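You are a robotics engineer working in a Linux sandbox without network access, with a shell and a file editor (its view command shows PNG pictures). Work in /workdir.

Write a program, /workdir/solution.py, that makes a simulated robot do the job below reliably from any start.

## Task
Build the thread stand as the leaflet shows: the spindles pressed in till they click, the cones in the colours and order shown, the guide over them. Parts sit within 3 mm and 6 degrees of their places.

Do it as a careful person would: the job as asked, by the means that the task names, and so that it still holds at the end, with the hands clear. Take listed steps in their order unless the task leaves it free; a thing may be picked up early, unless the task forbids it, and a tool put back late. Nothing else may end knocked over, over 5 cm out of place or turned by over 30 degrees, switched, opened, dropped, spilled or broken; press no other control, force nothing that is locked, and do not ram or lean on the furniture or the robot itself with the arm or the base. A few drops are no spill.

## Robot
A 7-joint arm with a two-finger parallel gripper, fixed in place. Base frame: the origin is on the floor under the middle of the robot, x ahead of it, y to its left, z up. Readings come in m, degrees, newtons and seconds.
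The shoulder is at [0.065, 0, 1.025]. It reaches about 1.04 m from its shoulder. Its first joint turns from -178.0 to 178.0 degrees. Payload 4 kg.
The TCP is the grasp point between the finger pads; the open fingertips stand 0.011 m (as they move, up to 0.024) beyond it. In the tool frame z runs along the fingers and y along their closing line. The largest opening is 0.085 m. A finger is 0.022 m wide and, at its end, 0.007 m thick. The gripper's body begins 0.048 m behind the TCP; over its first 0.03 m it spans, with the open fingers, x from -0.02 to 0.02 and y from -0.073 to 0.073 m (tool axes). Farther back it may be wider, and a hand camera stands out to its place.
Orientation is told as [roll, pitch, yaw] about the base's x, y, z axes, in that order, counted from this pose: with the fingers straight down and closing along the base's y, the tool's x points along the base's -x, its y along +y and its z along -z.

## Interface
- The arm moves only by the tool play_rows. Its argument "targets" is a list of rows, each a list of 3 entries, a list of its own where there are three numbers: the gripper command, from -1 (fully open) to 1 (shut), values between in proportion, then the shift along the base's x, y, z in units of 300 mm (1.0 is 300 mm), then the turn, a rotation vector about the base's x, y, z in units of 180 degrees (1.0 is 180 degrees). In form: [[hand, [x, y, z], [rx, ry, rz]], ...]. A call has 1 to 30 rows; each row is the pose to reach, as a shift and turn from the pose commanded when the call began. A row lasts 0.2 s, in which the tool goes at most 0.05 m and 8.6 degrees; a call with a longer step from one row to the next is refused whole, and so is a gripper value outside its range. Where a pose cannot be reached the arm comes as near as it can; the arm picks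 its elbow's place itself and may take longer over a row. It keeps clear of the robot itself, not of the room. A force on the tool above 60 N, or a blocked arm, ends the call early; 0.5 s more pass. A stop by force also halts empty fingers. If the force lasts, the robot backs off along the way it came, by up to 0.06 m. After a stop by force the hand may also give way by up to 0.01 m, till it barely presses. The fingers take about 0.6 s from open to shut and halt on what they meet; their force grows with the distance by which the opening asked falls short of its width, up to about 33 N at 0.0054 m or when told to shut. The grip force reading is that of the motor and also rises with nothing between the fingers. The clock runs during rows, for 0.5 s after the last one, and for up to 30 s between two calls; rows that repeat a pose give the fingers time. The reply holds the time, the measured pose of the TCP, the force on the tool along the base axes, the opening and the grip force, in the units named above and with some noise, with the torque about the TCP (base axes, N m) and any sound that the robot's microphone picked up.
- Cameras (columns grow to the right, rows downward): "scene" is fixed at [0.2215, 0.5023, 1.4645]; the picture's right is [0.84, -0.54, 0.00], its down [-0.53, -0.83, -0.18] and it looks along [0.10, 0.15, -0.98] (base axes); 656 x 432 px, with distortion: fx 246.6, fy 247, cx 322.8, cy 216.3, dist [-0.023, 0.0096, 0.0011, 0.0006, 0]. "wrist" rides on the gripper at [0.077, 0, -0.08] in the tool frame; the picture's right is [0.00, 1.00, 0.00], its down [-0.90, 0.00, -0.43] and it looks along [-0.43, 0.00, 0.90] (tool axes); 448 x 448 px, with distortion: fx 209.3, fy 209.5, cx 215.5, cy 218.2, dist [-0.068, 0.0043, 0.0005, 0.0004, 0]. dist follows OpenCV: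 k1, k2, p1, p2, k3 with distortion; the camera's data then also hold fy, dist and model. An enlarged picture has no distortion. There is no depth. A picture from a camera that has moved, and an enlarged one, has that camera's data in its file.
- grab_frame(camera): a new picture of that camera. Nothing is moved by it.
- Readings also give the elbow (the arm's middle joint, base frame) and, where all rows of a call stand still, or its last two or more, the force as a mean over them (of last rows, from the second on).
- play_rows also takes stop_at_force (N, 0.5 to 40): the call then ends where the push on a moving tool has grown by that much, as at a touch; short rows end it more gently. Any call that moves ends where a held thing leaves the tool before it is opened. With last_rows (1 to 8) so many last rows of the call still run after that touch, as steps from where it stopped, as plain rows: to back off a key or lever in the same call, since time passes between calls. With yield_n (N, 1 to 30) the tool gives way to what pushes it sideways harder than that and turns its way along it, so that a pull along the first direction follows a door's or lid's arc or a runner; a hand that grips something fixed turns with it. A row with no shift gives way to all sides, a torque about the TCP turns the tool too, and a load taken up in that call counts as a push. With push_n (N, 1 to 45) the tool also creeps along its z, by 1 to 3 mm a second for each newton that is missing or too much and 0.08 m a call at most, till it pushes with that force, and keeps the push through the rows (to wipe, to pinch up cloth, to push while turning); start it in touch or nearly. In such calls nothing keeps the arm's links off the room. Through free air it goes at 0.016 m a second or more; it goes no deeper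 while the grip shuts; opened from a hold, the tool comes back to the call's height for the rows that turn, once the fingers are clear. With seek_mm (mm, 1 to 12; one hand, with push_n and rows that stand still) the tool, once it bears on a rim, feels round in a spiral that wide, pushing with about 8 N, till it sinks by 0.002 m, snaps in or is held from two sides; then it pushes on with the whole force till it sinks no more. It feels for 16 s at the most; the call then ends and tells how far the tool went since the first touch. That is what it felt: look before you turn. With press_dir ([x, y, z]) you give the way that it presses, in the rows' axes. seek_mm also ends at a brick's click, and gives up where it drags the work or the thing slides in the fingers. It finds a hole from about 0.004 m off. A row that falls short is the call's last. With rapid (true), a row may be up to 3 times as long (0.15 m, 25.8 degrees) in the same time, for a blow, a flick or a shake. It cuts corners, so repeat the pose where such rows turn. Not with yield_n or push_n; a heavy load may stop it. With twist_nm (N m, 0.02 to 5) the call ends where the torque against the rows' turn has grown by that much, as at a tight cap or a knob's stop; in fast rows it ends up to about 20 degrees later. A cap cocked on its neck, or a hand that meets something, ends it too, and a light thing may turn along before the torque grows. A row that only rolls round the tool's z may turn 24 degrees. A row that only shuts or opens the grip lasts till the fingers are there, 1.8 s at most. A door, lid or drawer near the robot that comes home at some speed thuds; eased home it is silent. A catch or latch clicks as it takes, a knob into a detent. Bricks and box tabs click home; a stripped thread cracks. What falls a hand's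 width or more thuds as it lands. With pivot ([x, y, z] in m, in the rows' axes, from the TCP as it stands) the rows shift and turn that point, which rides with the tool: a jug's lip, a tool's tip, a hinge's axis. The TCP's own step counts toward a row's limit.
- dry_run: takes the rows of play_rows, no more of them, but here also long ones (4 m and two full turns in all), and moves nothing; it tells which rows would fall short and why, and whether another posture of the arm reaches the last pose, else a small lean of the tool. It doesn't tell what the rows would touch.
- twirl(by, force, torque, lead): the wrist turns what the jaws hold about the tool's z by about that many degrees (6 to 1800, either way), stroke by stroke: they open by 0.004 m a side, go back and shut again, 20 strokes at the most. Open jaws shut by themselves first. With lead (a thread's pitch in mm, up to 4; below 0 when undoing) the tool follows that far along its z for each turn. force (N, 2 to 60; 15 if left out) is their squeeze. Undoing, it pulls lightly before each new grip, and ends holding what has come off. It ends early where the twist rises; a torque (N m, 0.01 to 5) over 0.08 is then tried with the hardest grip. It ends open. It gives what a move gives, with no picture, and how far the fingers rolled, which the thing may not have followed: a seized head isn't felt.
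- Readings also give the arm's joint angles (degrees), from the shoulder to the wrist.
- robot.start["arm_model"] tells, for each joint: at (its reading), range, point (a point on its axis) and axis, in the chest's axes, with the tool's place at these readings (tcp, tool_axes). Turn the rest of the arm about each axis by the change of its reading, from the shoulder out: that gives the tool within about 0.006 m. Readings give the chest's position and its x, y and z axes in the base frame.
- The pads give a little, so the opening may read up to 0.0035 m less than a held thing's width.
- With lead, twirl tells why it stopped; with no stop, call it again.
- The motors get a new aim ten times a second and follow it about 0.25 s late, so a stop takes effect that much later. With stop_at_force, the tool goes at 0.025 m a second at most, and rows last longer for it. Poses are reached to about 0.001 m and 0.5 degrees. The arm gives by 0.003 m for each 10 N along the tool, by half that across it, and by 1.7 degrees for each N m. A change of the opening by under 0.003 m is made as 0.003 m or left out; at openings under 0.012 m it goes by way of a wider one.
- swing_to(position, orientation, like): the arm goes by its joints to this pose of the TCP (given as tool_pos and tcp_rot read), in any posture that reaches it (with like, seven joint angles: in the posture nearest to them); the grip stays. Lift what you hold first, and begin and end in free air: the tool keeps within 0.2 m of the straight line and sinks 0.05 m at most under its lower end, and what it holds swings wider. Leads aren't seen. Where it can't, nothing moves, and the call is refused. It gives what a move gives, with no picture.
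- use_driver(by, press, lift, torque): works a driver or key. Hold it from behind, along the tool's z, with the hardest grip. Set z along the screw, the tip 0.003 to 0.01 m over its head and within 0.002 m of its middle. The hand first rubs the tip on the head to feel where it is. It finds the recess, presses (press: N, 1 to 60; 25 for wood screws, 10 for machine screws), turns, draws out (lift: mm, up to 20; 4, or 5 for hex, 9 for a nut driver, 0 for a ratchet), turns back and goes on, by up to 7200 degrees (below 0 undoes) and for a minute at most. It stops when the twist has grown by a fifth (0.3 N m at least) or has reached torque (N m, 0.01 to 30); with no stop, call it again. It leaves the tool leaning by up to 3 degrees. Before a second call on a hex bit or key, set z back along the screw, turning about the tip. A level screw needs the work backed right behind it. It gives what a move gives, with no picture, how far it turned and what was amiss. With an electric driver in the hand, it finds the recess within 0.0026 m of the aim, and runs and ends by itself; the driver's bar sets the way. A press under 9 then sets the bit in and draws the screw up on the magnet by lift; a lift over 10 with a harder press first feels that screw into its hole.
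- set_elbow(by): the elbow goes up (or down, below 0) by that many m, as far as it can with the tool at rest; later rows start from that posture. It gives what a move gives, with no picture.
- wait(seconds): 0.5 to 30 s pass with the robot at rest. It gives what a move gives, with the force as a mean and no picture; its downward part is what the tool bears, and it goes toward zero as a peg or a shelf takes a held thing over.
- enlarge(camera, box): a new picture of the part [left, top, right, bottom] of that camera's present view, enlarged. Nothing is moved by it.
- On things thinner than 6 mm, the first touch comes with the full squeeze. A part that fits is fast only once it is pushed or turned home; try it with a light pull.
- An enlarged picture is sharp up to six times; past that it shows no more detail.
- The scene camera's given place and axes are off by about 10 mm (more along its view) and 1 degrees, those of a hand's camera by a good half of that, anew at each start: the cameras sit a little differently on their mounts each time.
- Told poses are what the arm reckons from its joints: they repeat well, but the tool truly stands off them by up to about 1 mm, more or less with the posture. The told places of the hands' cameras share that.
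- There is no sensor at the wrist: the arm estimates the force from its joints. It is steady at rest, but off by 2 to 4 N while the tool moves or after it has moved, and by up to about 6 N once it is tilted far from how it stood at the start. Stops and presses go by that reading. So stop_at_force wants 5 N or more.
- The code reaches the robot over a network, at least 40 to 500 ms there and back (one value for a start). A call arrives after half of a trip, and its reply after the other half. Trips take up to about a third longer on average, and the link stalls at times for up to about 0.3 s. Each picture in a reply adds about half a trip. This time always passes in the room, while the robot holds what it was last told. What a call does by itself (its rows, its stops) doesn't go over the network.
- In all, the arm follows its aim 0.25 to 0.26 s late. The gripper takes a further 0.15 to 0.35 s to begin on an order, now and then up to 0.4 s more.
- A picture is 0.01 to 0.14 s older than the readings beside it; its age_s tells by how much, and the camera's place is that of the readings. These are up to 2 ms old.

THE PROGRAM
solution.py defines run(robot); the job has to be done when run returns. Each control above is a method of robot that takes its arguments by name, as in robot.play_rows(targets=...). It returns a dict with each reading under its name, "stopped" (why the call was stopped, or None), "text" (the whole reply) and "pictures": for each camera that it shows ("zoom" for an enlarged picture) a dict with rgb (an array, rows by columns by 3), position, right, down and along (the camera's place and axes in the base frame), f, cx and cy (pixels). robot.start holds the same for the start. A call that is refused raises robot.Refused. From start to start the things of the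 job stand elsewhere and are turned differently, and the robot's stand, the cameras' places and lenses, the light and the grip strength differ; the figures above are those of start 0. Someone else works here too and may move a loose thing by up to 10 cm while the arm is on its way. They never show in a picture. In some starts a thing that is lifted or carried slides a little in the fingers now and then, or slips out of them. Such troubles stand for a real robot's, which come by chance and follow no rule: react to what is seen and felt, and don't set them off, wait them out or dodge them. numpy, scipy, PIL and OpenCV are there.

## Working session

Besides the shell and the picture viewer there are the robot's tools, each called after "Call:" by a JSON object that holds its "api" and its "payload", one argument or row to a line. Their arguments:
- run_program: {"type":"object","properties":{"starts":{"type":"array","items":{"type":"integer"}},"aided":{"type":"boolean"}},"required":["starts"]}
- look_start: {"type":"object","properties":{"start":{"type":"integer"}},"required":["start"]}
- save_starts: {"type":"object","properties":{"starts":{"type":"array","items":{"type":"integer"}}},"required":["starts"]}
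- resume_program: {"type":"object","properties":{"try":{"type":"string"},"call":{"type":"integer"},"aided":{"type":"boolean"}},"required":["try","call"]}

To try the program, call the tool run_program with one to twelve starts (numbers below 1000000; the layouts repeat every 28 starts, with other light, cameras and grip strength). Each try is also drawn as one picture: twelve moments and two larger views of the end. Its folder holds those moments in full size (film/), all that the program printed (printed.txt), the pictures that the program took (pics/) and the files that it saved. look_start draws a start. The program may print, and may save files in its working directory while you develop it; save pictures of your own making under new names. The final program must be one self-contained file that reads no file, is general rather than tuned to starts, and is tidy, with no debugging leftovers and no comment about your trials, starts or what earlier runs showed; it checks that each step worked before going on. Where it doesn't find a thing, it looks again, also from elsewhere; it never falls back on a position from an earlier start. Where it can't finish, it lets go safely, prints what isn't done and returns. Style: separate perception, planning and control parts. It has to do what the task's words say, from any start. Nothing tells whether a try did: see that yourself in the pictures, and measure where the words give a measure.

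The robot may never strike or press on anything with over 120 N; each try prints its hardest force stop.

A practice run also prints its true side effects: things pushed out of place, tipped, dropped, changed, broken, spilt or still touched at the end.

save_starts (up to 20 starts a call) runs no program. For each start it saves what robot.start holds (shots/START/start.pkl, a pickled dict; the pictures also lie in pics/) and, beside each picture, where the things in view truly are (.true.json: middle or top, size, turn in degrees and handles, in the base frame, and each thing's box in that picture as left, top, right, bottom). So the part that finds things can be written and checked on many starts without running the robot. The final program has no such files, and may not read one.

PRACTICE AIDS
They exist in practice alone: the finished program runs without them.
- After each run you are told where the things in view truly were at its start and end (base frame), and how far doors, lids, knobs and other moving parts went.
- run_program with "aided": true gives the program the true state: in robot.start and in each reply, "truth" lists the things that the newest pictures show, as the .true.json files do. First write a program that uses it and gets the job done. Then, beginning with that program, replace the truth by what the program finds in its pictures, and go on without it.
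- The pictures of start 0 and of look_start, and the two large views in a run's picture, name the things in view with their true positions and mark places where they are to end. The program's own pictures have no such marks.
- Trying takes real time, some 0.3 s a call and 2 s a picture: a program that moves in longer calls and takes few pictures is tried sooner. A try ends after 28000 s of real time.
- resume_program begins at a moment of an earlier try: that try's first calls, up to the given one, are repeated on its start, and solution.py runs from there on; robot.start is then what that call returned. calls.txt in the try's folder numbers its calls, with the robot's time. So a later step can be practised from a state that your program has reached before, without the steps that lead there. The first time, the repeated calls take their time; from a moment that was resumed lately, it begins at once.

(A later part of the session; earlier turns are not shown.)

```bash
cd /workdir && ls -la . src runs | head -100 && wc -l src/*.py && cat src/a_geometry.py src/b_kit.py
```

```text
.:
total 188
drwxr-xr-x  8 agent agent   4096 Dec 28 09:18 .
drwxr-xr-x 22 root  root    4096 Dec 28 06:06 ..
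-rw-r--r--  1 agent agent    368 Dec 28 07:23 build.py
-rw-r--r--  1 agent agent   4571 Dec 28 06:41 dev.py
-rw-r--r--  1 agent agent   4956 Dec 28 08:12 dv.py
-rw-r--r--  1 agent agent   5496 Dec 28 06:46 explore_lib.py
-rw-r--r--  1 agent agent   1413 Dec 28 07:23 fake.py
-rw-r--r--  1 agent agent   3176 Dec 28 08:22 harness.py
-rw-r--r--  1 agent agent   1200 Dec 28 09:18 lg.py
-rw-r--r--  1 agent agent    724 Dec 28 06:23 mont.py
drwxr-xr-x  2 agent agent   4096 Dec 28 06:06 pics
-rwxr-xr-x  1 agent agent     75 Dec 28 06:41 py
drwxr-xr-x 30 agent agent   4096 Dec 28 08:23 runs
drwxr-xr-x 36 agent agent   4096 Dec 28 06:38 shots
-rw-r--r--  1 agent agent    423 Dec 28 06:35 showlog.py
-rw-r--r--  1 agent agent 101383 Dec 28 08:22 solution.py
drwxr-xr-x  2 agent agent   4096 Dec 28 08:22 src
drwxr-xr-x  3 agent agent   4096 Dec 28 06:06 start0
-rw-r--r--  1 agent agent   1767 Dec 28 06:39 tab.py
drwxr-xr-x  2 agent agent   4096 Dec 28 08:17 tmp

runs:
total 120
drwxr-xr-x 30 agent agent 4096 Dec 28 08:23 .
drwxr-xr-x  8 agent agent 4096 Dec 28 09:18 ..
drwxr-xr-x  3 agent agent 4096 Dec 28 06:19 002_start1
drwxr-xr-x  4 agent agent 4096 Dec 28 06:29 004_start0
drwxr-xr-x  4 agent agent 4096 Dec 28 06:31 005_start0
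drwxr-xr-x  4 agent agent 4096 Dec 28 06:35 006_start0
drwxr-xr-x  4 agent agent 4096 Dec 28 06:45 008_start0
drwxr-xr-x  4 agent agent 4096 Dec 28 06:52 009_start0
drwxr-xr-x  4 agent agent 4096 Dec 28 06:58 010_start0
drwxr-xr-x  4 agent agent 4096 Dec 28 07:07 011_start0
drwxr-xr-x  4 agent agent 4096 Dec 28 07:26 012_start0
drwxr-xr-x  4 agent agent 4096 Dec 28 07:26 012_start18
drwxr-xr-x  4 agent agent 4096 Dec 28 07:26 012_start22
drwxr-xr-x  4 agent agent 4096 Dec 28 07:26 012_start6
drwxr-xr-x  4 agent agent 4096 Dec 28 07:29 013_start1
drwxr-xr-x  4 agent agent 4096 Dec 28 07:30 013_start10
drwxr-xr-x  4 agent agent 4096 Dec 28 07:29 013_start11
drwxr-xr-x  4 agent agent 4096 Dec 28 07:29 013_start14
drwxr-xr-x  4 agent agent 4096 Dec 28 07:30 013_start2
drwxr-xr-x  4 agent agent 4096 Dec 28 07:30 013_start27
drwxr-xr-x  4 agent agent 4096 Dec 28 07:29 013_start3
drwxr-xr-x  4 agent agent 4096 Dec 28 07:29 013_start4
drwxr-xr-x  4 agent agent 4096 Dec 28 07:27 013_start5
drwxr-xr-x  4 agent agent 4096 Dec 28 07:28 013_start7
drwxr-xr-x  4 agent agent 4096 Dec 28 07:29 013_start8
drwxr-xr-x  4 agent agent 4096 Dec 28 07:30 013_start9
drwxr-xr-x  4 agent agent 4096 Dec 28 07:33 014_start5
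drwxr-xr-x  4 agent agent 4096 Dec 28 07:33 014_start7
drwxr-xr-x  4 agent agent 4096 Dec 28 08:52 015_start1
drwxr-xr-x  4 agent agent 4096 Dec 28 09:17 015_start3

src:
total 116
drwxr-xr-x 2 agent agent  4096 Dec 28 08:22 .
drwxr-xr-x 8 agent agent  4096 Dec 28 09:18 ..
-rw-r--r-- 1 agent agent  9985 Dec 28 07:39 a_geometry.py
-rw-r--r-- 1 agent agent 10973 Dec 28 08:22 b_kit.py
-rw-r--r-- 1 agent agent 15117 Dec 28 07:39 c_vision.py
-rw-r--r-- 1 agent agent 14413 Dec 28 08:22 d_search.py
-rw-r--r-- 1 agent agent 23363 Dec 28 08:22 e_planning.py
-rw-r--r-- 1 agent agent 10155 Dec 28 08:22 f_control.py
-rw-r--r-- 1 agent agent 14382 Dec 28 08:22 g_job.py
  236 src/a_geometry.py
  213 src/b_kit.py
  280 src/c_vision.py
  260 src/d_search.py
  406 src/e_planning.py
  224 src/f_control.py
  311 src/g_job.py
 1930 total
"""Builds the thread stand of the leaflet: spindles, cone holders, cones, mast and guide.

The file has five parts: geometry and the shapes of the kit, perception, planning, control, and the job.
Lengths are in metres and poses are 4 x 4 matrices in the robot's base frame unless a name says otherwise.
"""
import copy
import itertools
from collections import Counter
from dataclasses import dataclass, field
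from functools import cached_property, lru_cache

import cv2
import numpy as np
from scipy.spatial.transform import Rotation

# ======================================================================================================
# Geometry
# ======================================================================================================

MM = 0.001
DEG = np.pi / 180
EX, EY, UP = np.eye(3)


def unit(v):
    return v / np.maximum(np.linalg.norm(v, axis=-1, keepdims=True), 1e-12)


def turn(rotvec):
    rotvec = np.array(rotvec, float)
    return Rotation.from_rotvec(rotvec.reshape(-1, 3)).as_matrix().reshape(rotvec.shape + (3,))


def turn_between(a, b):
    """Rotation vector, in base axes, that takes the orientation of pose a to that of pose b."""
    return Rotation.from_matrix(b[..., :3, :3] @ np.swapaxes(a[..., :3, :3], -1, -2)).as_rotvec()


def angle_between(a, b):
    return np.arccos(np.clip(np.sum(unit(a) * unit(b), axis=-1), -1, 1))


def pose(place=(0, 0, 0), axes=np.eye(3)):
    place, axes = np.asarray(place, float), np.asarray(axes, float)
    out = np.zeros(np.broadcast_shapes(place.shape[:-1], axes.shape[:-2]) + (4, 4))
    out[..., :3, :3], out[..., :3, 3], out[..., 3, 3] = axes, place, 1
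    return out


def inverse(frame):
    back = np.swapaxes(frame[..., :3, :3], -1, -2)
    return pose(-(back @ frame[..., :3, 3:])[..., 0], back)


def apply(frame, points):
    """Points of a frame (or of a stack of frames) in the outer axes."""
    points = np.asarray(points, float)
    if points.ndim == 1:
        return frame[..., :3, :3] @ points + frame[..., :3, 3]
    return points @ np.swapaxes(frame[..., :3, :3], -1, -2) + frame[..., None, :3, 3]


def shifted(frame, by):
    return pose(frame[..., :3, 3] + by, frame[..., :3, :3])


def raised(frame, by):
    """The frame moved along its own z."""
    return shifted(frame, by * frame[..., :3, 2])


def nudge(step):
    """Pose of a small step: three shifts, then a rotation vector."""
    return pose(step[..., :3], turn(step[..., 3:]))


def step_of(frame):
    return np.r_[frame[:3, 3], Rotation.from_matrix(frame[:3, :3]).as_rotvec()]


def axes_from(z, x_hint):
    """Right-handed axes with the given z, and x as near to the hint as can be."""
    z = unit(np.asarray(z, float))
    y = unit(np.cross(z, x_hint))
    return np.stack([np.cross(y, z), y, np.broadcast_to(z, y.shape)], axis=-1)


def heading(angle):
    return np.stack([np.cos(angle), np.sin(angle), np.zeros_like(angle)], axis=-1)


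def turn_about_z(angle):
    return pose(axes=turn(np.multiply.outer(angle, UP)))


class Box:
    """Convex piece given by its limits along x, y and z of a frame, in millimetres."""

    def __init__(self, xs, ys, zs, frame=np.eye(4)):
        low, high = np.array([xs, ys, zs], float).T * MM
        self.half = (high - low) / 2
        self.centre, self.axes = apply(frame, (low + high) / 2), frame[:3, :3]
        self.corners = apply(frame, list(itertools.product(*zip(low, high))))
        normals = np.vstack([self.axes.T, -self.axes.T])
        self.planes = np.c_[normals, -np.tile(self.half, 2) - normals @ self.centre]

    def lines(self, _eye):
        return [(self.corners[i], self.corners[i | bit]) for i in range(8) for bit in (1, 2, 4) if not i & bit]

    def distance(self, points):
        return outside(np.abs((points - self.centre) @ self.axes) - self.half)

    def balls(self):
        radius = self.half.min()
        rows = [np.linspace(-h + radius, h - radius, int(np.ceil(h / radius - 0.3))) for h in self.half]
        centres = np.array(list(itertools.product(*rows))) @ self.axes.T + self.centre
        return np.vstack([np.c_[centres, np.full(len(centres), radius)], np.c_[self.corners, np.zeros(8)]])


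class Frustum:
    """Convex piece of revolution about z, from (height, radius) to (height, radius), in millimetres."""

    def __init__(self, foot, head):
        (self.z0, self.r0), (self.z1, self.r1) = np.array([foot, head], float) * MM
        self.slope = (self.r1 - self.r0) / (self.z1 - self.z0)
        around = heading(np.arange(20) * np.pi / 10)
        self.corners = np.vstack([around * self.r0 + UP * self.z0, around * self.r1 + UP * self.z1])
        sides = np.c_[around - UP * self.slope, np.full(20, self.slope * self.z0 - self.r0)]
        self.planes = np.vstack([sides / np.hypot(1, self.slope), [0, 0, 1, -self.z1], [0, 0, -1, self.z0]])

    def radius_at(self, z):
        return self.r0 + self.slope * (z - self.z0)

    def lines(self, eye):
        """The two straight lines of the outline as seen from the eye."""
        ratio = self.radius_at(eye[2]) / max(np.hypot(eye[0], eye[1]), 1e-9)
        if abs(ratio) >= 1:
            return []
        sides = heading(np.arctan2(eye[1], eye[0]) + np.arccos(ratio) * np.array([1, -1]))
        return [(side * self.r0 + UP * self.z0, side * self.r1 + UP * self.z1) for side in sides]

    def distance(self, points):
        z = points[..., 2]
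        side = np.hypot(points[..., 0], points[..., 1]) - self.radius_at(np.clip(z, self.z0, self.z1))
        return outside(np.stack([side / np.hypot(1, self.slope), np.maximum(self.z0 - z, z - self.z1)], axis=-1))

    def balls(self):
        low, high = self.z0 + self.r0, self.z1 - self.r1
        z = np.linspace(low, high, int((high - low) / self.r1) + 2 if high > low else 0)
        rims = self.corners[::2] if self.r0 > 5 * MM else self.corners[::5]
        return np.vstack([np.c_[z[:, None] * UP, self.radius_at(z)], np.c_[rims, np.zeros(len(rims))]])


def outside(excess):
    """Signed distance from the amounts by which points exceed limits that are square to each other."""
    return np.linalg.norm(np.maximum(excess, 0), axis=-1) + np.minimum(excess.max(-1), 0)


class Shape:
    """A union of convex pieces, with the edges by which it is recognised.

    outlined: pieces whose straight edges count; rings: circles about z (x, y, z, radius, in mm);
    loops: closed chains of straight edges (mm).
    """
    SAMPLES = 36

    def __init__(self, pieces, outlined=(), rings=(), loops=()):
        self.pieces, self.outlined = pieces, outlined
        self.rings = np.array(rings, float).reshape(-1, 1, 4) * MM
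        loops = [np.array(loop, float) * MM for loop in loops]
        self.segments = [pair for loop in loops for pair in zip(loop, np.roll(loop, -1, axis=0))]
        self.corners = np.vstack([piece.corners for piece in pieces])
        self.low, self.high = self.corners.min(0), self.corners.max(0)
        self.middle = (self.low + self.high) / 2
        self.radius = np.linalg.norm(self.corners - self.middle, axis=1).max()

    @cached_property
    def balls(self):
        """Balls (x, y, z, radius) that stand in for the shape when it is tested against others."""
        return np.vstack([piece.balls() for piece in self.pieces])

    def distance(self, points):
        return np.min([piece.distance(points) for piece in self.pieces], axis=0)

    def hides(self, eye, points, margin):
        """Which points lie behind the shape, grown by the margin, as seen from the eye (shape's frame)."""
        rays = (points - eye).T
        hidden = np.zeros(len(points), bool)
        for piece in self.pieces:
            gap = piece.planes[:, :3] @ eye + piece.planes[:, 3] - margin
            rate = piece.planes[:, :3] @ rays
            with np.errstate(divide="ignore", invalid="ignore"):
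                at = -gap[:, None] / rate
            enter, leave = np.where(rate < 0, at, 0).max(0), np.where(rate >= 0, at, 1).min(0)
            hidden |= (0 < enter) & (enter < np.minimum(leave, 1))
        return hidden

    def edges(self, eye):
        """Points and directions along each edge (edges by samples by 3), as seen from the eye (shape's frame)."""
        ends = np.reshape(self.segments + [line for piece in self.outlined for line in piece.lines(eye)], (-1, 2, 3))
        start, span = ends[:, :1], ends[:, 1:] - ends[:, :1]
        around = heading(np.arange(self.SAMPLES) * 2 * np.pi / self.SAMPLES)
        straight = start + span * np.linspace(0.07, 0.93, self.SAMPLES)[:, None]
        round_ = self.rings[..., :3] + self.rings[..., 3:] * around
        ways = [np.broadcast_to(unit(span), straight.shape), np.broadcast_to(np.cross(UP, around), round_.shape)]
        return np.concatenate([straight, round_]), np.concatenate(ways)


def clearance(balls, frames, bodies, enough=30 * MM):
    """For each frame, the least distance of its balls from the bodies (capped at `enough`)."""
    points = apply(frames, balls[:, :3])
    least = np.full(points.shape[:-1], enough)
    radii = np.broadcast_to(balls[:, 3], least.shape)
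    flat = points.reshape(-1, 3)
    low, high, reach = flat.min(0), flat.max(0), enough + balls[:, 3].max()
    for shape, frame in bodies:
        corners = apply(frame, shape.corners)
        if (corners.min(0) > high + reach).any() or (corners.max(0) < low - reach).any():
            continue
        near = ((points > corners.min(0) - (enough + radii)[..., None])
                & (points < corners.max(0) + (enough + radii)[..., None])).all(-1)
        if near.any():
            least[near] = np.minimum(least[near], shape.distance(apply(inverse(frame), points[near])) - radii[near])
    return least.min(-1)


def lathe(profile):
    return [Frustum(a, b) for a, b in zip(profile, profile[1:]) if b[0] > a[0]]


def rectangle(xs, ys, z):
    return [(xs[0], ys[0], z), (xs[1], ys[0], z), (xs[1], ys[1], z), (xs[0], ys[1], z)]


def square(half, z, y=0):
    return rectangle((-half, half), (y - half, y + half), z)
from a_geometry import *  # LINK

# ------------------------------------------------------------------------------------------------------
# The kit, its board and the hand (figures in millimetres)
# ------------------------------------------------------------------------------------------------------

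# The base's frame: origin under its middle, x along the row of holes, y toward the socket.
HOLES = [(x, -15) for x in (-111, -37, 37, 111)]
SOCKET_Y = 38.4
BASE_TOP = 18
BASE_PLATE = Box((-155, 155), (-55, 55), (0, BASE_TOP))
BASE = Shape([BASE_PLATE, Box((-11.3, 11.3), (SOCKET_Y - 11.3, SOCKET_Y + 11.3), (BASE_TOP, 46))],
             rings=[(x, y, BASE_TOP, 4.5) for x, y in HOLES],
             loops=[rectangle((-155, 155), (-55, 55), BASE_TOP), square(11.3, 45, SOCKET_Y), square(7.3, 46, SOCKET_Y)])

# The job board and what is fixed on it, in the frame of the base that it carries.
BOARD = Box((-340, 340), (-218, 62), (-10, 0))
RACK = Box((173, 327), (15, 39), (0, 22))
RACK_HOLES = [(185.2 + 43 * k, 27, 0) for k in range(4)]
RESTS = ([Box((x - 6, x + 6), (-108, -76), (0, 8)) for x in (-80, 80)] + [Box((-5, 5), (-147, -137), (0, 6))]
         + [Box((x - 7, x + 7), (-204, -187), (0, 26)) for x in (-75, 75)])
TABLE = Box((-390, 390), (-235, 282), (-40, -10))
FITTINGS = Shape([RACK, *RESTS])
FIXTURES = Shape([BOARD, RACK, *RESTS, Box((-520, 520), (-330, 420), (-60, -10))])
HEADROOM = Shape([Box((-450, 450), (-240, 330), (-10, 290))])

# The leaflet's frame: origin in the middle of its lower edge, y toward its back.
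LEAFLET_FACE = pose(axes=turn(EX * 60 * DEG))
LEAFLET = Shape([Box((-210, 210), (0, 299), (-5, 0), LEAFLET_FACE), Box((-210, 210), (0, 193), (-6, 0)),
                 Box((-150, 150), (95, 170), (0, 160))],
                loops=[apply(LEAFLET_FACE, rectangle((-210, 210), (0, 299), 0))])
PICTURED_CONES = [(22, 63, 0), (39, 58, 0), (56, 53, 0), (74, 47, 0)]   # on its face, in the finished stand's picture

SPINDLE = Shape(lathe([(0, 3), (1, 4), (109, 4), (110, 3)]), outlined=lathe([(1, 4), (109, 4)]),
                rings=[(0, 0, 110, 3), (0, 0, 109, 4), (0, 0, 1, 4), (0, 0, 0, 3)])
HOLDER = Shape(lathe([(0, 29.9), (4, 29.9), (4, 16.4), (25, 16.4), (40, 12)]),
               outlined=lathe([(4, 16.4), (25, 16.4), (40, 12)]),
               rings=[(0, 0, 0, 29.9), (0, 0, 4, 29.9), (0, 0, 40, 12), (0, 0, 40, 4.35), (0, 0, 0, 4.35)])
CONE = Shape(lathe([(0, 20), (6, 20), (6, 24), (10.5, 27.8), (98, 17), (102, 13.6), (102, 12.3), (110, 11.6)]),
             outlined=lathe([(10.5, 27.8), (98, 17)]),
             rings=[(0, 0, 110, 11.6), (0, 0, 110, 8.6), (0, 0, 10.5, 27.8), (0, 0, 0, 20), (0, 0, 0, 17)])
MAST = Shape([Box((-6, 6), (-6, 6), (1, 239)), Box((-5, 5), (-5, 5), (0, 240))],
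             outlined=[Box((-6, 6), (-6, 6), (1, 239))], loops=[square(5, 0), square(5, 240)])
GUIDE_PIECES = [Box((-10.3, 10.3), (-10.3, 10.3), (0, 28)), Box((-6, 6), (-46, -10), (20, 28)),
                Box((-125, 125), (-61.3, -45.3), (20, 28))]
GUIDE = Shape(GUIDE_PIECES, outlined=GUIDE_PIECES, rings=[(x, -53.3, 28.4, r) for x, _ in HOLES for r in (5.6, 2.8)])


def fingertip(width):
    """How far the fingertips stand beyond the TCP at this opening (both in mm)."""
    return np.sqrt(57.5 ** 2 - (width / 2 - 5.7) ** 2) - 33


@lru_cache(maxsize=None)
def hand_shape(width):
    """The gripper, its camera and the wrist in the tool's frame, at an opening in whole millimetres."""
    def link(start, end, half_width, thickness):
        start, end = np.r_[0, start], np.r_[0, end]
        frame = pose(start * MM, axes_from(end - start, EX))
        ends = (-thickness / 2, np.linalg.norm(end - start) + thickness / 2)
        return Box((-half_width, half_width), (-thickness / 2, thickness / 2), ends, frame)

    tip = fingertip(width)
    knuckle = np.array([width / 2 + 7.5, tip - 44.5])
    swing = 33.3 * DEG - np.arcsin((knuckle[0] - 13.2) / 57.5)
    crank = np.array([30.6, -83.5]) + 31.7 * np.array([np.cos(swing), np.sin(swing)])
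    heel = knuckle + (18, -6.5)
    pieces = [Box((-19, 19), (-28, 28), (-62, -48)), Box((-20, 20), (-40, 40), (-80, -60)),
              Box((62, 93), (-15, 15), (-108, -74)),
              Box((20, 75), (-46, 46), (-172, -138)), *lathe([(-310, 47), (-135, 47), (-135, 39), (-78, 39)])]
    for side in ((1, 1), (-1, 1)):
        pieces += [Box((-11, 11), sorted([side[0] * width / 2, side[0] * (width / 2 + 7.5)]), (tip - 37.5, tip)),
                   link((knuckle + (1, 25)) * side, (knuckle + (2, 2)) * side, 12, 12),
                   link((knuckle + (5, 11)) * side, heel * side, 13.5, 13),
                   link(heel * side, crank * side, 13.5, 13),
                   link(np.multiply((13.2, -77.5), side), knuckle * side, 19.5, 13),
                   link(np.multiply((30.6, -83.5), side), crank * side, 12, 16)]
    return Shape(pieces)


@dataclass(eq=False)
class Kind:
    """What all parts of one sort have in common. Their z points up when they are in place."""
    name: str
    shape: Shape
    turns: int              # how many turns about z look alike (0: all of them)
    reversible: bool        # whether either end may be the lower one
    rests: tuple            # tilts about x (degrees) at which it may be found
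    parks: tuple            # those at which it can be put down on a flat top
    holds: tuple            # height and width (mm) at which the fingers may take it, each with a demerit
    bites: tuple            # how far the fingertips may pass its axis when they come from the side, mm
    tilt: float             # best angle between the fingers' way and its axis, degrees
    detail: float           # finest pixel that helps to measure it, mm
    clicks: bool = False    # whether it has to be pressed till it clicks


SPINDLES = Kind("spindle", SPINDLE, turns=0, reversible=True, rests=(0, 90), parks=(90,),
                holds=((98, 8, 0),), bites=(20, 2.6), tilt=18, detail=0.12, clicks=True)
HOLDERS = Kind("cone holder", HOLDER, turns=0, reversible=False, rests=(0, 14, 116, 180), parks=(0, 116),
               holds=((22, 33, 0),), bites=(20, 10), tilt=28, detail=0.25)
CONES = Kind("cone", CONE, turns=0, reversible=False, rests=(0, 97), parks=(0, 97),
             holds=((80, 41, 0), (62, 45, 0.7), (42, 50, 1.5), (22, 54, 2.5)), bites=(20, 9), tilt=20, detail=0.6)
MASTS = Kind("mast", MAST, turns=4, reversible=True, rests=(90,), parks=(90,),
             holds=((140, 12, 0), (152, 12, 0.1), (164, 12, 0.4), (125, 12, 0.4)), bites=(10.5, 4.3), tilt=58, detail=0.2)
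GUIDES = Kind("guide", GUIDE, turns=1, reversible=False, rests=(0, 21.4, 180), parks=(21.4, 180),
              holds=((18, 21, 0),), bites=(20, 9), tilt=20, detail=0.3)

CONE_COLOURS = ("red", "yellow", "green", "blue", "white")
KIT = [(MASTS, "white"), (GUIDES, "teal"), *[(HOLDERS, "black")] * 4, *((CONES, colour) for colour in CONE_COLOURS),
       *[(SPINDLES, "steel")] * 4]


@dataclass(eq=False)
class Part:
    kind: Kind
    colour: str
    pose: np.ndarray

    @property
    def middle(self):
        return apply(self.pose, self.kind.shape.middle)


@dataclass(eq=False)
class Seat:
    """A place for a part, relative to the base or to the part that carries it.

    entry: the part's travel from meeting its counterpart, at the seat's mouth, to sitting home.
    """
    kind: Kind
    colour: str
    offset: np.ndarray
    entry: float
    carrier: "Seat" = None
    part: Part = None

    @property
    def name(self):
        return f"{self.colour} {self.kind.name}"


def stand_seats(cone_colours):
    """All seats in the order of the leaflet's steps; the colours are those of the cones from left to right."""
    spindles = [Seat(SPINDLES, "steel", pose(np.array([x, y, 5]) * MM), 13 * MM) for x, y in HOLES]
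    holders = [Seat(HOLDERS, "black", pose(UP * 13 * MM), 97 * MM, spindle) for spindle in spindles]
    cones = [Seat(CONES, colour, pose(UP * 17 * MM), 93 * MM, spindle) for spindle, colour in zip(spindles, cone_colours)]
    mast = Seat(MASTS, "white", pose(np.array([0, SOCKET_Y, BASE_TOP]) * MM), 28 * MM)
    return spindles + holders + cones + [mast, Seat(GUIDES, "teal", pose(UP * 220 * MM), 20 * MM, mast)]


@dataclass
class World:
    """What is known of the things on the table."""
    board: np.ndarray
    base: np.ndarray
    leaflet: np.ndarray = None
    parts: list = field(default_factory=list)
    seats: list = field(default_factory=list)
    surveyed: bool = False

    def fixtures(self):
        return [(FIXTURES, self.board), (BASE, self.base)]

    def things(self, *without):
        """Everything that stands on the table, as (shape, pose); room for the unknown where it is not yet surveyed."""
        if self.leaflet is None:
            return [(HEADROOM, self.board)]
        unknown = [] if self.surveyed else [(HEADROOM, shifted(self.board, -UP * 160 * MM))]
        return [(LEAFLET, self.leaflet), *unknown] + [(p.kind.shape, p.pose) for p in self.parts if p not in without]

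    def bodies(self, *without):
        return self.fixtures() + self.things(*without)

    def loose(self):
        return [part for part in self.parts if all(seat.part is not part for seat in self.seats)]

    def next_seats(self):
        """The empty seats of the leaflet's first step that isn't done."""
        empty = [seat for seat in self.seats if seat.part is None]
        return [seat for seat in empty if seat.kind is empty[0].kind]

    def move_base(self, frame):
        for seat in self.seats:
            if seat.part is not None:
                seat.part.pose = frame @ inverse(self.base) @ seat.part.pose
        self.base = frame

    def wants(self, part):
        """Whether the stand has an empty seat for such a part."""
        return any(seat.part is None and (seat.kind, seat.colour) == (part.kind, part.colour) for seat in self.seats)

    def place_of(self, seat):
        """A part's pose in a seat; on a carrier that leans, upright under the carrier's top."""
        if seat.carrier is None:
            return self.base @ seat.offset
        mouth = raised(seat.carrier.part.pose @ seat.offset, seat.entry)
        return pose(mouth[:3, 3] - UP * seat.entry, axes_from(UP, mouth[:3, 0]))

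    def mouth_of(self, seat):
        return self.place_of(seat)[:3, 3] + UP * seat.entry

    def missing(self):
        """The parts of the kit whose place is unknown, as (kind, colour)."""
        return list((Counter(KIT) - Counter((part.kind, part.colour) for part in self.parts)).elements())

    def floor(self, points):
        """The height of the table, the board or the base under points."""
        heights = np.zeros(points.shape[:-1])
        for box, frame in ((TABLE, self.board), (BOARD, self.board), (BASE_PLATE, self.base)):
            local = apply(inverse(frame), points) - box.centre
            over = (np.abs(local) < box.half)[..., :2].all(-1) | (box is TABLE)
            heights[over] = frame[2, 3] + box.centre[2] + box.half[2]
        return heights
```

```bash
cd /workdir && cat src/c_vision.py
```

```text
from b_kit import *  # LINK

# ======================================================================================================
# Perception
# ======================================================================================================


@dataclass
class Camera:
    """A camera: the correction (in its own frame) of the pose that is told for it, and the logs of white paper in it."""
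    mount: np.ndarray = field(default_factory=lambda: np.eye(4))
    white: np.ndarray = None


class View:
    """One picture and what it takes to relate its pixels to the room."""

    def __init__(self, picture, camera, tool=None, hand=None):
        left, _, right = np.linalg.svd(np.column_stack([picture["right"], picture["down"], picture["along"]]))
        self.told = pose(picture["position"], left @ right)
        self.camera, self.tool = camera, tool
        self.covers = [] if hand is None else [(hand, tool)]
        self.focal = np.array([picture["f"], picture.get("fy", picture["f"])], float)
        self.centre = np.array([picture["cx"], picture["cy"]], float) - 0.5
        self.distortion = np.array(picture.get("dist", np.zeros(5)), float)
        self.rgb = np.asarray(picture["rgb"], np.float32)
        self.size = np.array(self.rgb.shape[1::-1])
        self.tone = cv2.GaussianBlur(255 * (self.rgb / 255) ** 0.75, (0, 0), 0.7)
        self.edge_maps = {}

    @property
    def pose(self):
        return self.told @ self.camera.mount

    @property
    def eye(self):
        return self.pose[:3, 3]

    def carried(self, tool, hand=None):
        """This view as if the tool that bears the camera had stood at another pose."""
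        other = copy.copy(self)
        other.told, other.tool = tool @ inverse(self.tool) @ self.told, tool
        other.covers = [(hand or self.covers[0][0], tool)]
        return other

    def project(self, points):
        """Pixels of points; those beside or behind the camera fall far outside the picture."""
        local = (points - self.eye) @ self.pose[:3, :3]
        x, y = np.moveaxis(np.clip(local[..., :2] / np.maximum(local[..., 2:], 1e-6), -1.9, 1.9), -1, 0)
        k1, k2, p1, p2, k3 = self.distortion
        r2 = x * x + y * y
        gain = 1 + np.minimum(r2, 3) * (k1 + np.minimum(r2, 3) * (k2 + r2 * k3))
        bent = [x * gain + 2 * p1 * x * y + p2 * (r2 + 2 * x * x), y * gain + p1 * (r2 + 2 * y * y) + 2 * p2 * x * y]
        return np.stack(bent, axis=-1) * self.focal + self.centre

    def on_level(self, pixels, height):
        """The points at a height that show at these pixels."""
        matrix = np.array([[self.focal[0], 0, self.centre[0]], [0, self.focal[1], self.centre[1]], [0, 0, 1]])
        flat = cv2.undistortPoints(np.asarray(pixels, float).reshape(-1, 1, 2), matrix, self.distortion)[:, 0]
        rays = np.c_[flat, np.ones(len(flat))] @ self.pose[:3, :3].T
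        return self.eye + rays * (height - self.eye[2]) / np.minimum(rays[:, 2:], -1e-3)

    def frames(self, pixels, border=2):
        return ((pixels >= border) & (pixels <= self.size - 1 - border)).all(-1)

    def pixel_size(self, point):
        return np.linalg.norm(point - self.eye) / self.focal[0]

    def shows(self, points, covers=()):
        """Which points lie in the picture, clear of the hand and of the given (shape, pose) pairs."""
        shown = self.frames(self.project(points))
        for shape, frame in [*self.covers, *covers]:
            rays, to_middle = points - self.eye, apply(frame, shape.middle) - self.eye
            nearest = np.clip(rays @ to_middle / (rays ** 2).sum(-1), 0, 1)[..., None] * rays
            doubtful = shown & (np.linalg.norm(nearest - to_middle, axis=-1) < shape.radius)
            if doubtful.any():
                back = inverse(frame)
                shown[doubtful] = ~shape.hides(apply(back, self.eye), apply(back, points[doubtful]), 0.4 * MM)
        return shown

    def sample(self, image, pixels):
        """Values of an image-sized array at pixels, which may be stacked in any way."""
        x, y = np.moveaxis(np.clip(np.rint(pixels), 0, self.size - 1).astype(int), -1, 0)
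        return image[y, x]

    @cached_property
    def grain(self):
        """Per pixel, the way across the edge there as a complex number of twice its angle, near 0 in flat places."""
        slope = cv2.Sobel(self.tone, cv2.CV_32F, 1, 0) / 8 + 1j * cv2.Sobel(self.tone, cv2.CV_32F, 0, 1) / 8
        doubled, power = (slope ** 2).sum(-1), (np.abs(slope) ** 2).sum(-1)
        real, imaginary, power = (cv2.GaussianBlur(a, (0, 0), 0.8) for a in (doubled.real, doubled.imag, power))
        return (real + 1j * imaginary) / (power + 12)

    @cached_property
    def logs(self):
        return np.log(cv2.GaussianBlur(self.rgb, (0, 0), 0.8) + 6)

    def edge_near(self, pixels, across, slack):
        """How clearly an edge with the given way across it passes within `slack` pixels, from 0 to 1."""
        slack = int(min(slack, 16))
        if slack not in self.edge_maps:
            disc = cv2.getStructuringElement(cv2.MORPH_ELLIPSE, (2 * slack + 1, 2 * slack + 1))
            fits = [(self.grain * np.exp(-1j * k * np.pi / 6)).real.astype(np.float32) for k in range(12)]
            self.edge_maps[slack] = np.stack([cv2.dilate(np.maximum(fit, 0) ** 3, disc) for fit in fits])
        x, y = np.moveaxis(np.clip(np.rint(pixels), 0, self.size - 1).astype(int), -1, 0)
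        way = np.rint(np.arctan2(across[..., 1], across[..., 0]) * 12 / np.pi).astype(int) % 12
        return self.edge_maps[slack][way, y, x] * self.frames(pixels)


class Outline:
    """The edge points of a shape at a pose that a view shows, with their pixels and the ways across them."""

    def __init__(self, view, shape, frame, covers=()):
        eye = apply(inverse(frame), view.eye)
        local, ways = shape.edges(eye)
        facing = ~shape.hides(eye, local.reshape(-1, 3), -0.4 * MM).reshape(local.shape[:2])
        shown = facing.copy()
        shown[facing] = view.shows(apply(frame, local[facing]), covers)
        gaps = np.linalg.norm(np.diff(view.project(apply(frame, local)), axis=1), axis=-1).mean(1)
        stride = np.ceil(np.maximum(shown.sum(1) / 18, 2 / (gaps + 1e-6))).astype(int)[:, None]
        kept = shown & (np.cumsum(shown, axis=1) % stride == stride // 2)
        self.view, self.share, self.local = view, shown.sum() / max(facing.sum(), 1), local[kept]
        points = apply(frame, self.local)
        self.pixels = view.project(points)
        self.along = unit(view.project(points + ways[kept] @ frame[:3, :3].T * 1e-4) - self.pixels)
        self.across = self.along[:, ::-1] * (1, -1)
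        self.pixel_size = view.pixel_size(apply(frame, shape.middle))
        self.offsets = self.strengths = None

    def seek(self, reach):
        """Notes for each point the strongest edges of the picture that run its way within reach (m)."""
        span = int(np.clip(reach / self.pixel_size, 2, 40))
        steps = np.arange(-span - 1, span + 1.1, 0.5)
        strip = (self.pixels[:, None, None] + self.across[:, None, None] * steps[:, None, None]
                 + self.along[:, None, None] * np.array([-1.2, 0, 1.2])[:, None]).astype(np.float32)
        strip = strip.reshape(len(strip), -1, 2)
        tones = cv2.remap(self.view.tone, strip, None, cv2.INTER_LINEAR, borderMode=cv2.BORDER_REPLICATE)
        tones = tones.reshape(len(strip), len(steps), 3, 3)
        rise = np.linalg.norm((tones[:, 2:] - tones[:, :-2]).mean(2), axis=-1)
        drift = np.linalg.norm(tones[:, 1:-1, 2] - tones[:, 1:-1, 0], axis=-1) / 2.4
        before, here, after = rise[:, :-2], rise[:, 1:-1], rise[:, 2:]
        peaks = np.where((here >= before) & (here > after) & (here > 2.5 + 1.5 * drift[:, 1:-1]), here, 0)
        places = steps[2:-2] + 0.25 * np.clip((before - after) / np.minimum(before - 2 * here + after, -1e-6), -2, 2)
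        best = np.argsort(-peaks, axis=1)[:, :4]
        self.offsets, self.strengths = np.take_along_axis(places, best, 1), np.take_along_axis(peaks, best, 1)

    def misfit(self, frame, tolerance):
        """Per point: its place, its distance from the likeliest edge (pixels), that distance's gradient, a weight."""
        points = apply(frame, self.local)
        moved = self.view.project(points[None] + np.vstack([np.zeros(3), np.eye(3) * 1e-5])[:, None])
        across = ((moved - self.pixels) * self.across).sum(-1)
        errors = across[0][:, None] - self.offsets
        scale = max(tolerance / self.pixel_size, 0.45)
        weights = np.sqrt(self.strengths / (self.strengths + 25)) / (1 + (errors / scale) ** 2) ** 2
        pick = np.arange(len(points)), weights.argmax(1)
        noise = np.hypot(0.5 * scale, 0.15 * MM / self.pixel_size)
        return points, errors[pick], (across[1:] - across[0]).T / 1e-5, weights[pick] / (2 * noise) ** 2

    def support(self):
        """Per point, how well the picture bears it out, from -1 (an edge runs across it) to 1."""
        way = self.across[:, 0] + 1j * self.across[:, 1]
        return (self.view.sample(self.view.grain, self.pixels) * np.conj(way) ** 2).real


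def outlines(views, shape, frame, covers=(), reach=None):
    found = [Outline(view, shape, frame, covers) for view in views]
    found = [outline for outline in found if len(outline.local) >= 5]
    if reach:
        for outline in found:
            outline.seek(reach)
    return found


def support(views, shape, frame, covers=()):
    """How well the views bear out a shape at a pose (0 if they don't show it), and the most of it that one shows."""
    seen = outlines(views, shape, frame, covers)
    if not seen:
        return 0.0, 0.0
    return np.concatenate([outline.support() for outline in seen]).mean(), max(outline.share for outline in seen)


class Guess:
    """Where a thing is expected: a pose, and how far off it may be.

    spread: three shifts (mm) and three turns (degrees) in the frame `about`; a point stands for level axes there.
    """

    def __init__(self, frame, spread, about):
        self.frame = frame
        self.spread = np.array(spread, float) * np.repeat([MM, DEG], 3)
        self.about = about if np.ndim(about) == 2 else pose(about)

    def at(self, steps):
        return self.about @ nudge(steps) @ inverse(self.about) @ self.frame

    def play(self, shape):
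        """About how far the shape's points may be from where they are expected."""
        arm = np.linalg.norm(apply(self.frame, shape.middle) - self.about[:3, 3]) + 0.6 * shape.radius
        return np.hypot(self.spread[:3].max(), arm * self.spread[3:].max())


def scan(views, shape, guess, covers, count=4):
    """A few distinct steps from the guess at which the shape's edges lie near edges of the views."""
    seen = outlines(views, shape, guess.frame, covers)
    random = np.random.default_rng(0)
    steps = random.normal(size=(1500, 6))
    play = guess.play(shape)
    for slack in 0.4 / 2 ** np.arange(max(3, np.log2(play / (3 * MM)))):
        frames, scores = guess.at(steps * guess.spread), -0.002 * (steps ** 2).sum(1)
        for outline in seen:
            some = slice(None, None, len(outline.local) * len(seen) // 120 + 1)
            pixels = outline.view.project(apply(frames, outline.local[some]))
            near = outline.view.edge_near(pixels, outline.across[some], slack * play / outline.pixel_size)
            scores += near.mean(1) / len(seen)
        best = distinct(steps[np.argsort(-scores)[:300]], 2 * slack, 24, guess, shape, play)
        steps = np.vstack([best, np.repeat(best, 30, axis=0) + random.normal(size=(30 * len(best), 6)) * slack])
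    return best[:count] * guess.spread


def distinct(steps, share, count, guess, shape, play):
    """The first steps, in units of the guess's spread, that put the shape at places apart from each other."""
    ends = apply(guess.at(steps * guess.spread), [shape.low, shape.high])
    kept, left = [], np.ones(len(steps), bool)
    while left.any() and len(kept) < count:
        kept.append(left.argmax())
        left &= np.linalg.norm(ends - ends[kept[-1]], axis=-1).max(1) > share * play
    return steps[kept]


def refine(views, shape, guess, covers, step, reach):
    """The step from the guess, near the given one, at which the shape's edges best match the views."""
    stiffness, axes = np.diag(1 / guess.spread ** 2), guess.about[:3, :3]
    while reach > 0.4 * MM:
        seen = outlines(views, shape, guess.at(step), covers, reach)
        for tolerance in reach * np.array([0.6, 0.4, 0.3, 0.2]):
            matrix, pull, frame = stiffness.copy(), stiffness @ step, guess.at(step)
            for outline in seen:
                points, errors, gradients, weights = outline.misfit(frame, tolerance)
                rows = np.c_[gradients @ axes, np.cross(points - apply(guess.about, step[:3]), gradients) @ axes]
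                matrix += rows.T @ (rows * weights[:, None])
                pull += rows.T @ (errors * weights)
            step = step - np.linalg.solve(matrix, pull)
        reach /= 2.2
    return step


def locate(views, shape, guess, covers=()):
    """The pose near the guess that the views bear out best, and how well they do."""
    reach = np.clip(0.4 * guess.play(shape), 1.2 * MM, 4 * MM)
    found = []
    for step in [np.zeros(6), *scan(views, shape, guess, covers)]:
        step = refine(views, shape, guess, covers, step, reach)
        borne = support(views, shape, guess.at(step), covers)[0]
        found.append((borne - 0.004 * ((step / guess.spread) ** 2).sum(), borne, guess.at(step)))
    _, borne, frame = max(found, key=lambda entry: entry[0])
    return frame, borne


def calibrate(views, base, covers=()):
    """Corrects the mount of the views' camera together with the base's pose, which is returned."""
    camera = views[0].camera
    stiffness = np.diag(1 / np.r_[[8 * MM] * 3, [1 * DEG] * 3, [50 * MM] * 3, 0.05 * DEG, 0.05 * DEG, 5 * DEG] ** 2)
    apart = [locate([view], BASE, Guess(base, (8, 8, 8, 0.7, 0.7, 1), base), covers)[0] for view in views]
    for tolerances in ((30, 15, 8, 4, 2, 1), (1.5, 1, 0.6, 0.4), (0.6, 0.4, 0.3, 0.2)):
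        seen = [outline for view, frame in zip(views, apart) for outline in outlines([view], BASE, frame, covers, 2 * MM)]
        for tolerance in tolerances:
            matrix = stiffness.copy()
            pull = stiffness @ np.r_[step_of(camera.mount), np.zeros(3), np.cross(UP, base[:3, 2])]
            for outline in seen:
                points, errors, gradients, weights = outline.misfit(base, tolerance * MM)
                eye, axes = outline.view.eye, outline.view.pose[:3, :3]
                rows = np.c_[-gradients @ axes, -np.cross(points - eye, gradients) @ axes,
                             gradients, np.cross(points - base[:3, 3], gradients)]
                matrix += rows.T @ (rows * weights[:, None])
                pull += rows.T @ (errors * weights)
            step = -np.linalg.solve(matrix, pull)
            camera.mount = camera.mount @ nudge(step[:6])
            base = pose(base[:3, 3] + step[6:9], turn(step[9:]) @ base[:3, :3])
        apart = [base] * len(views)
    return base
```

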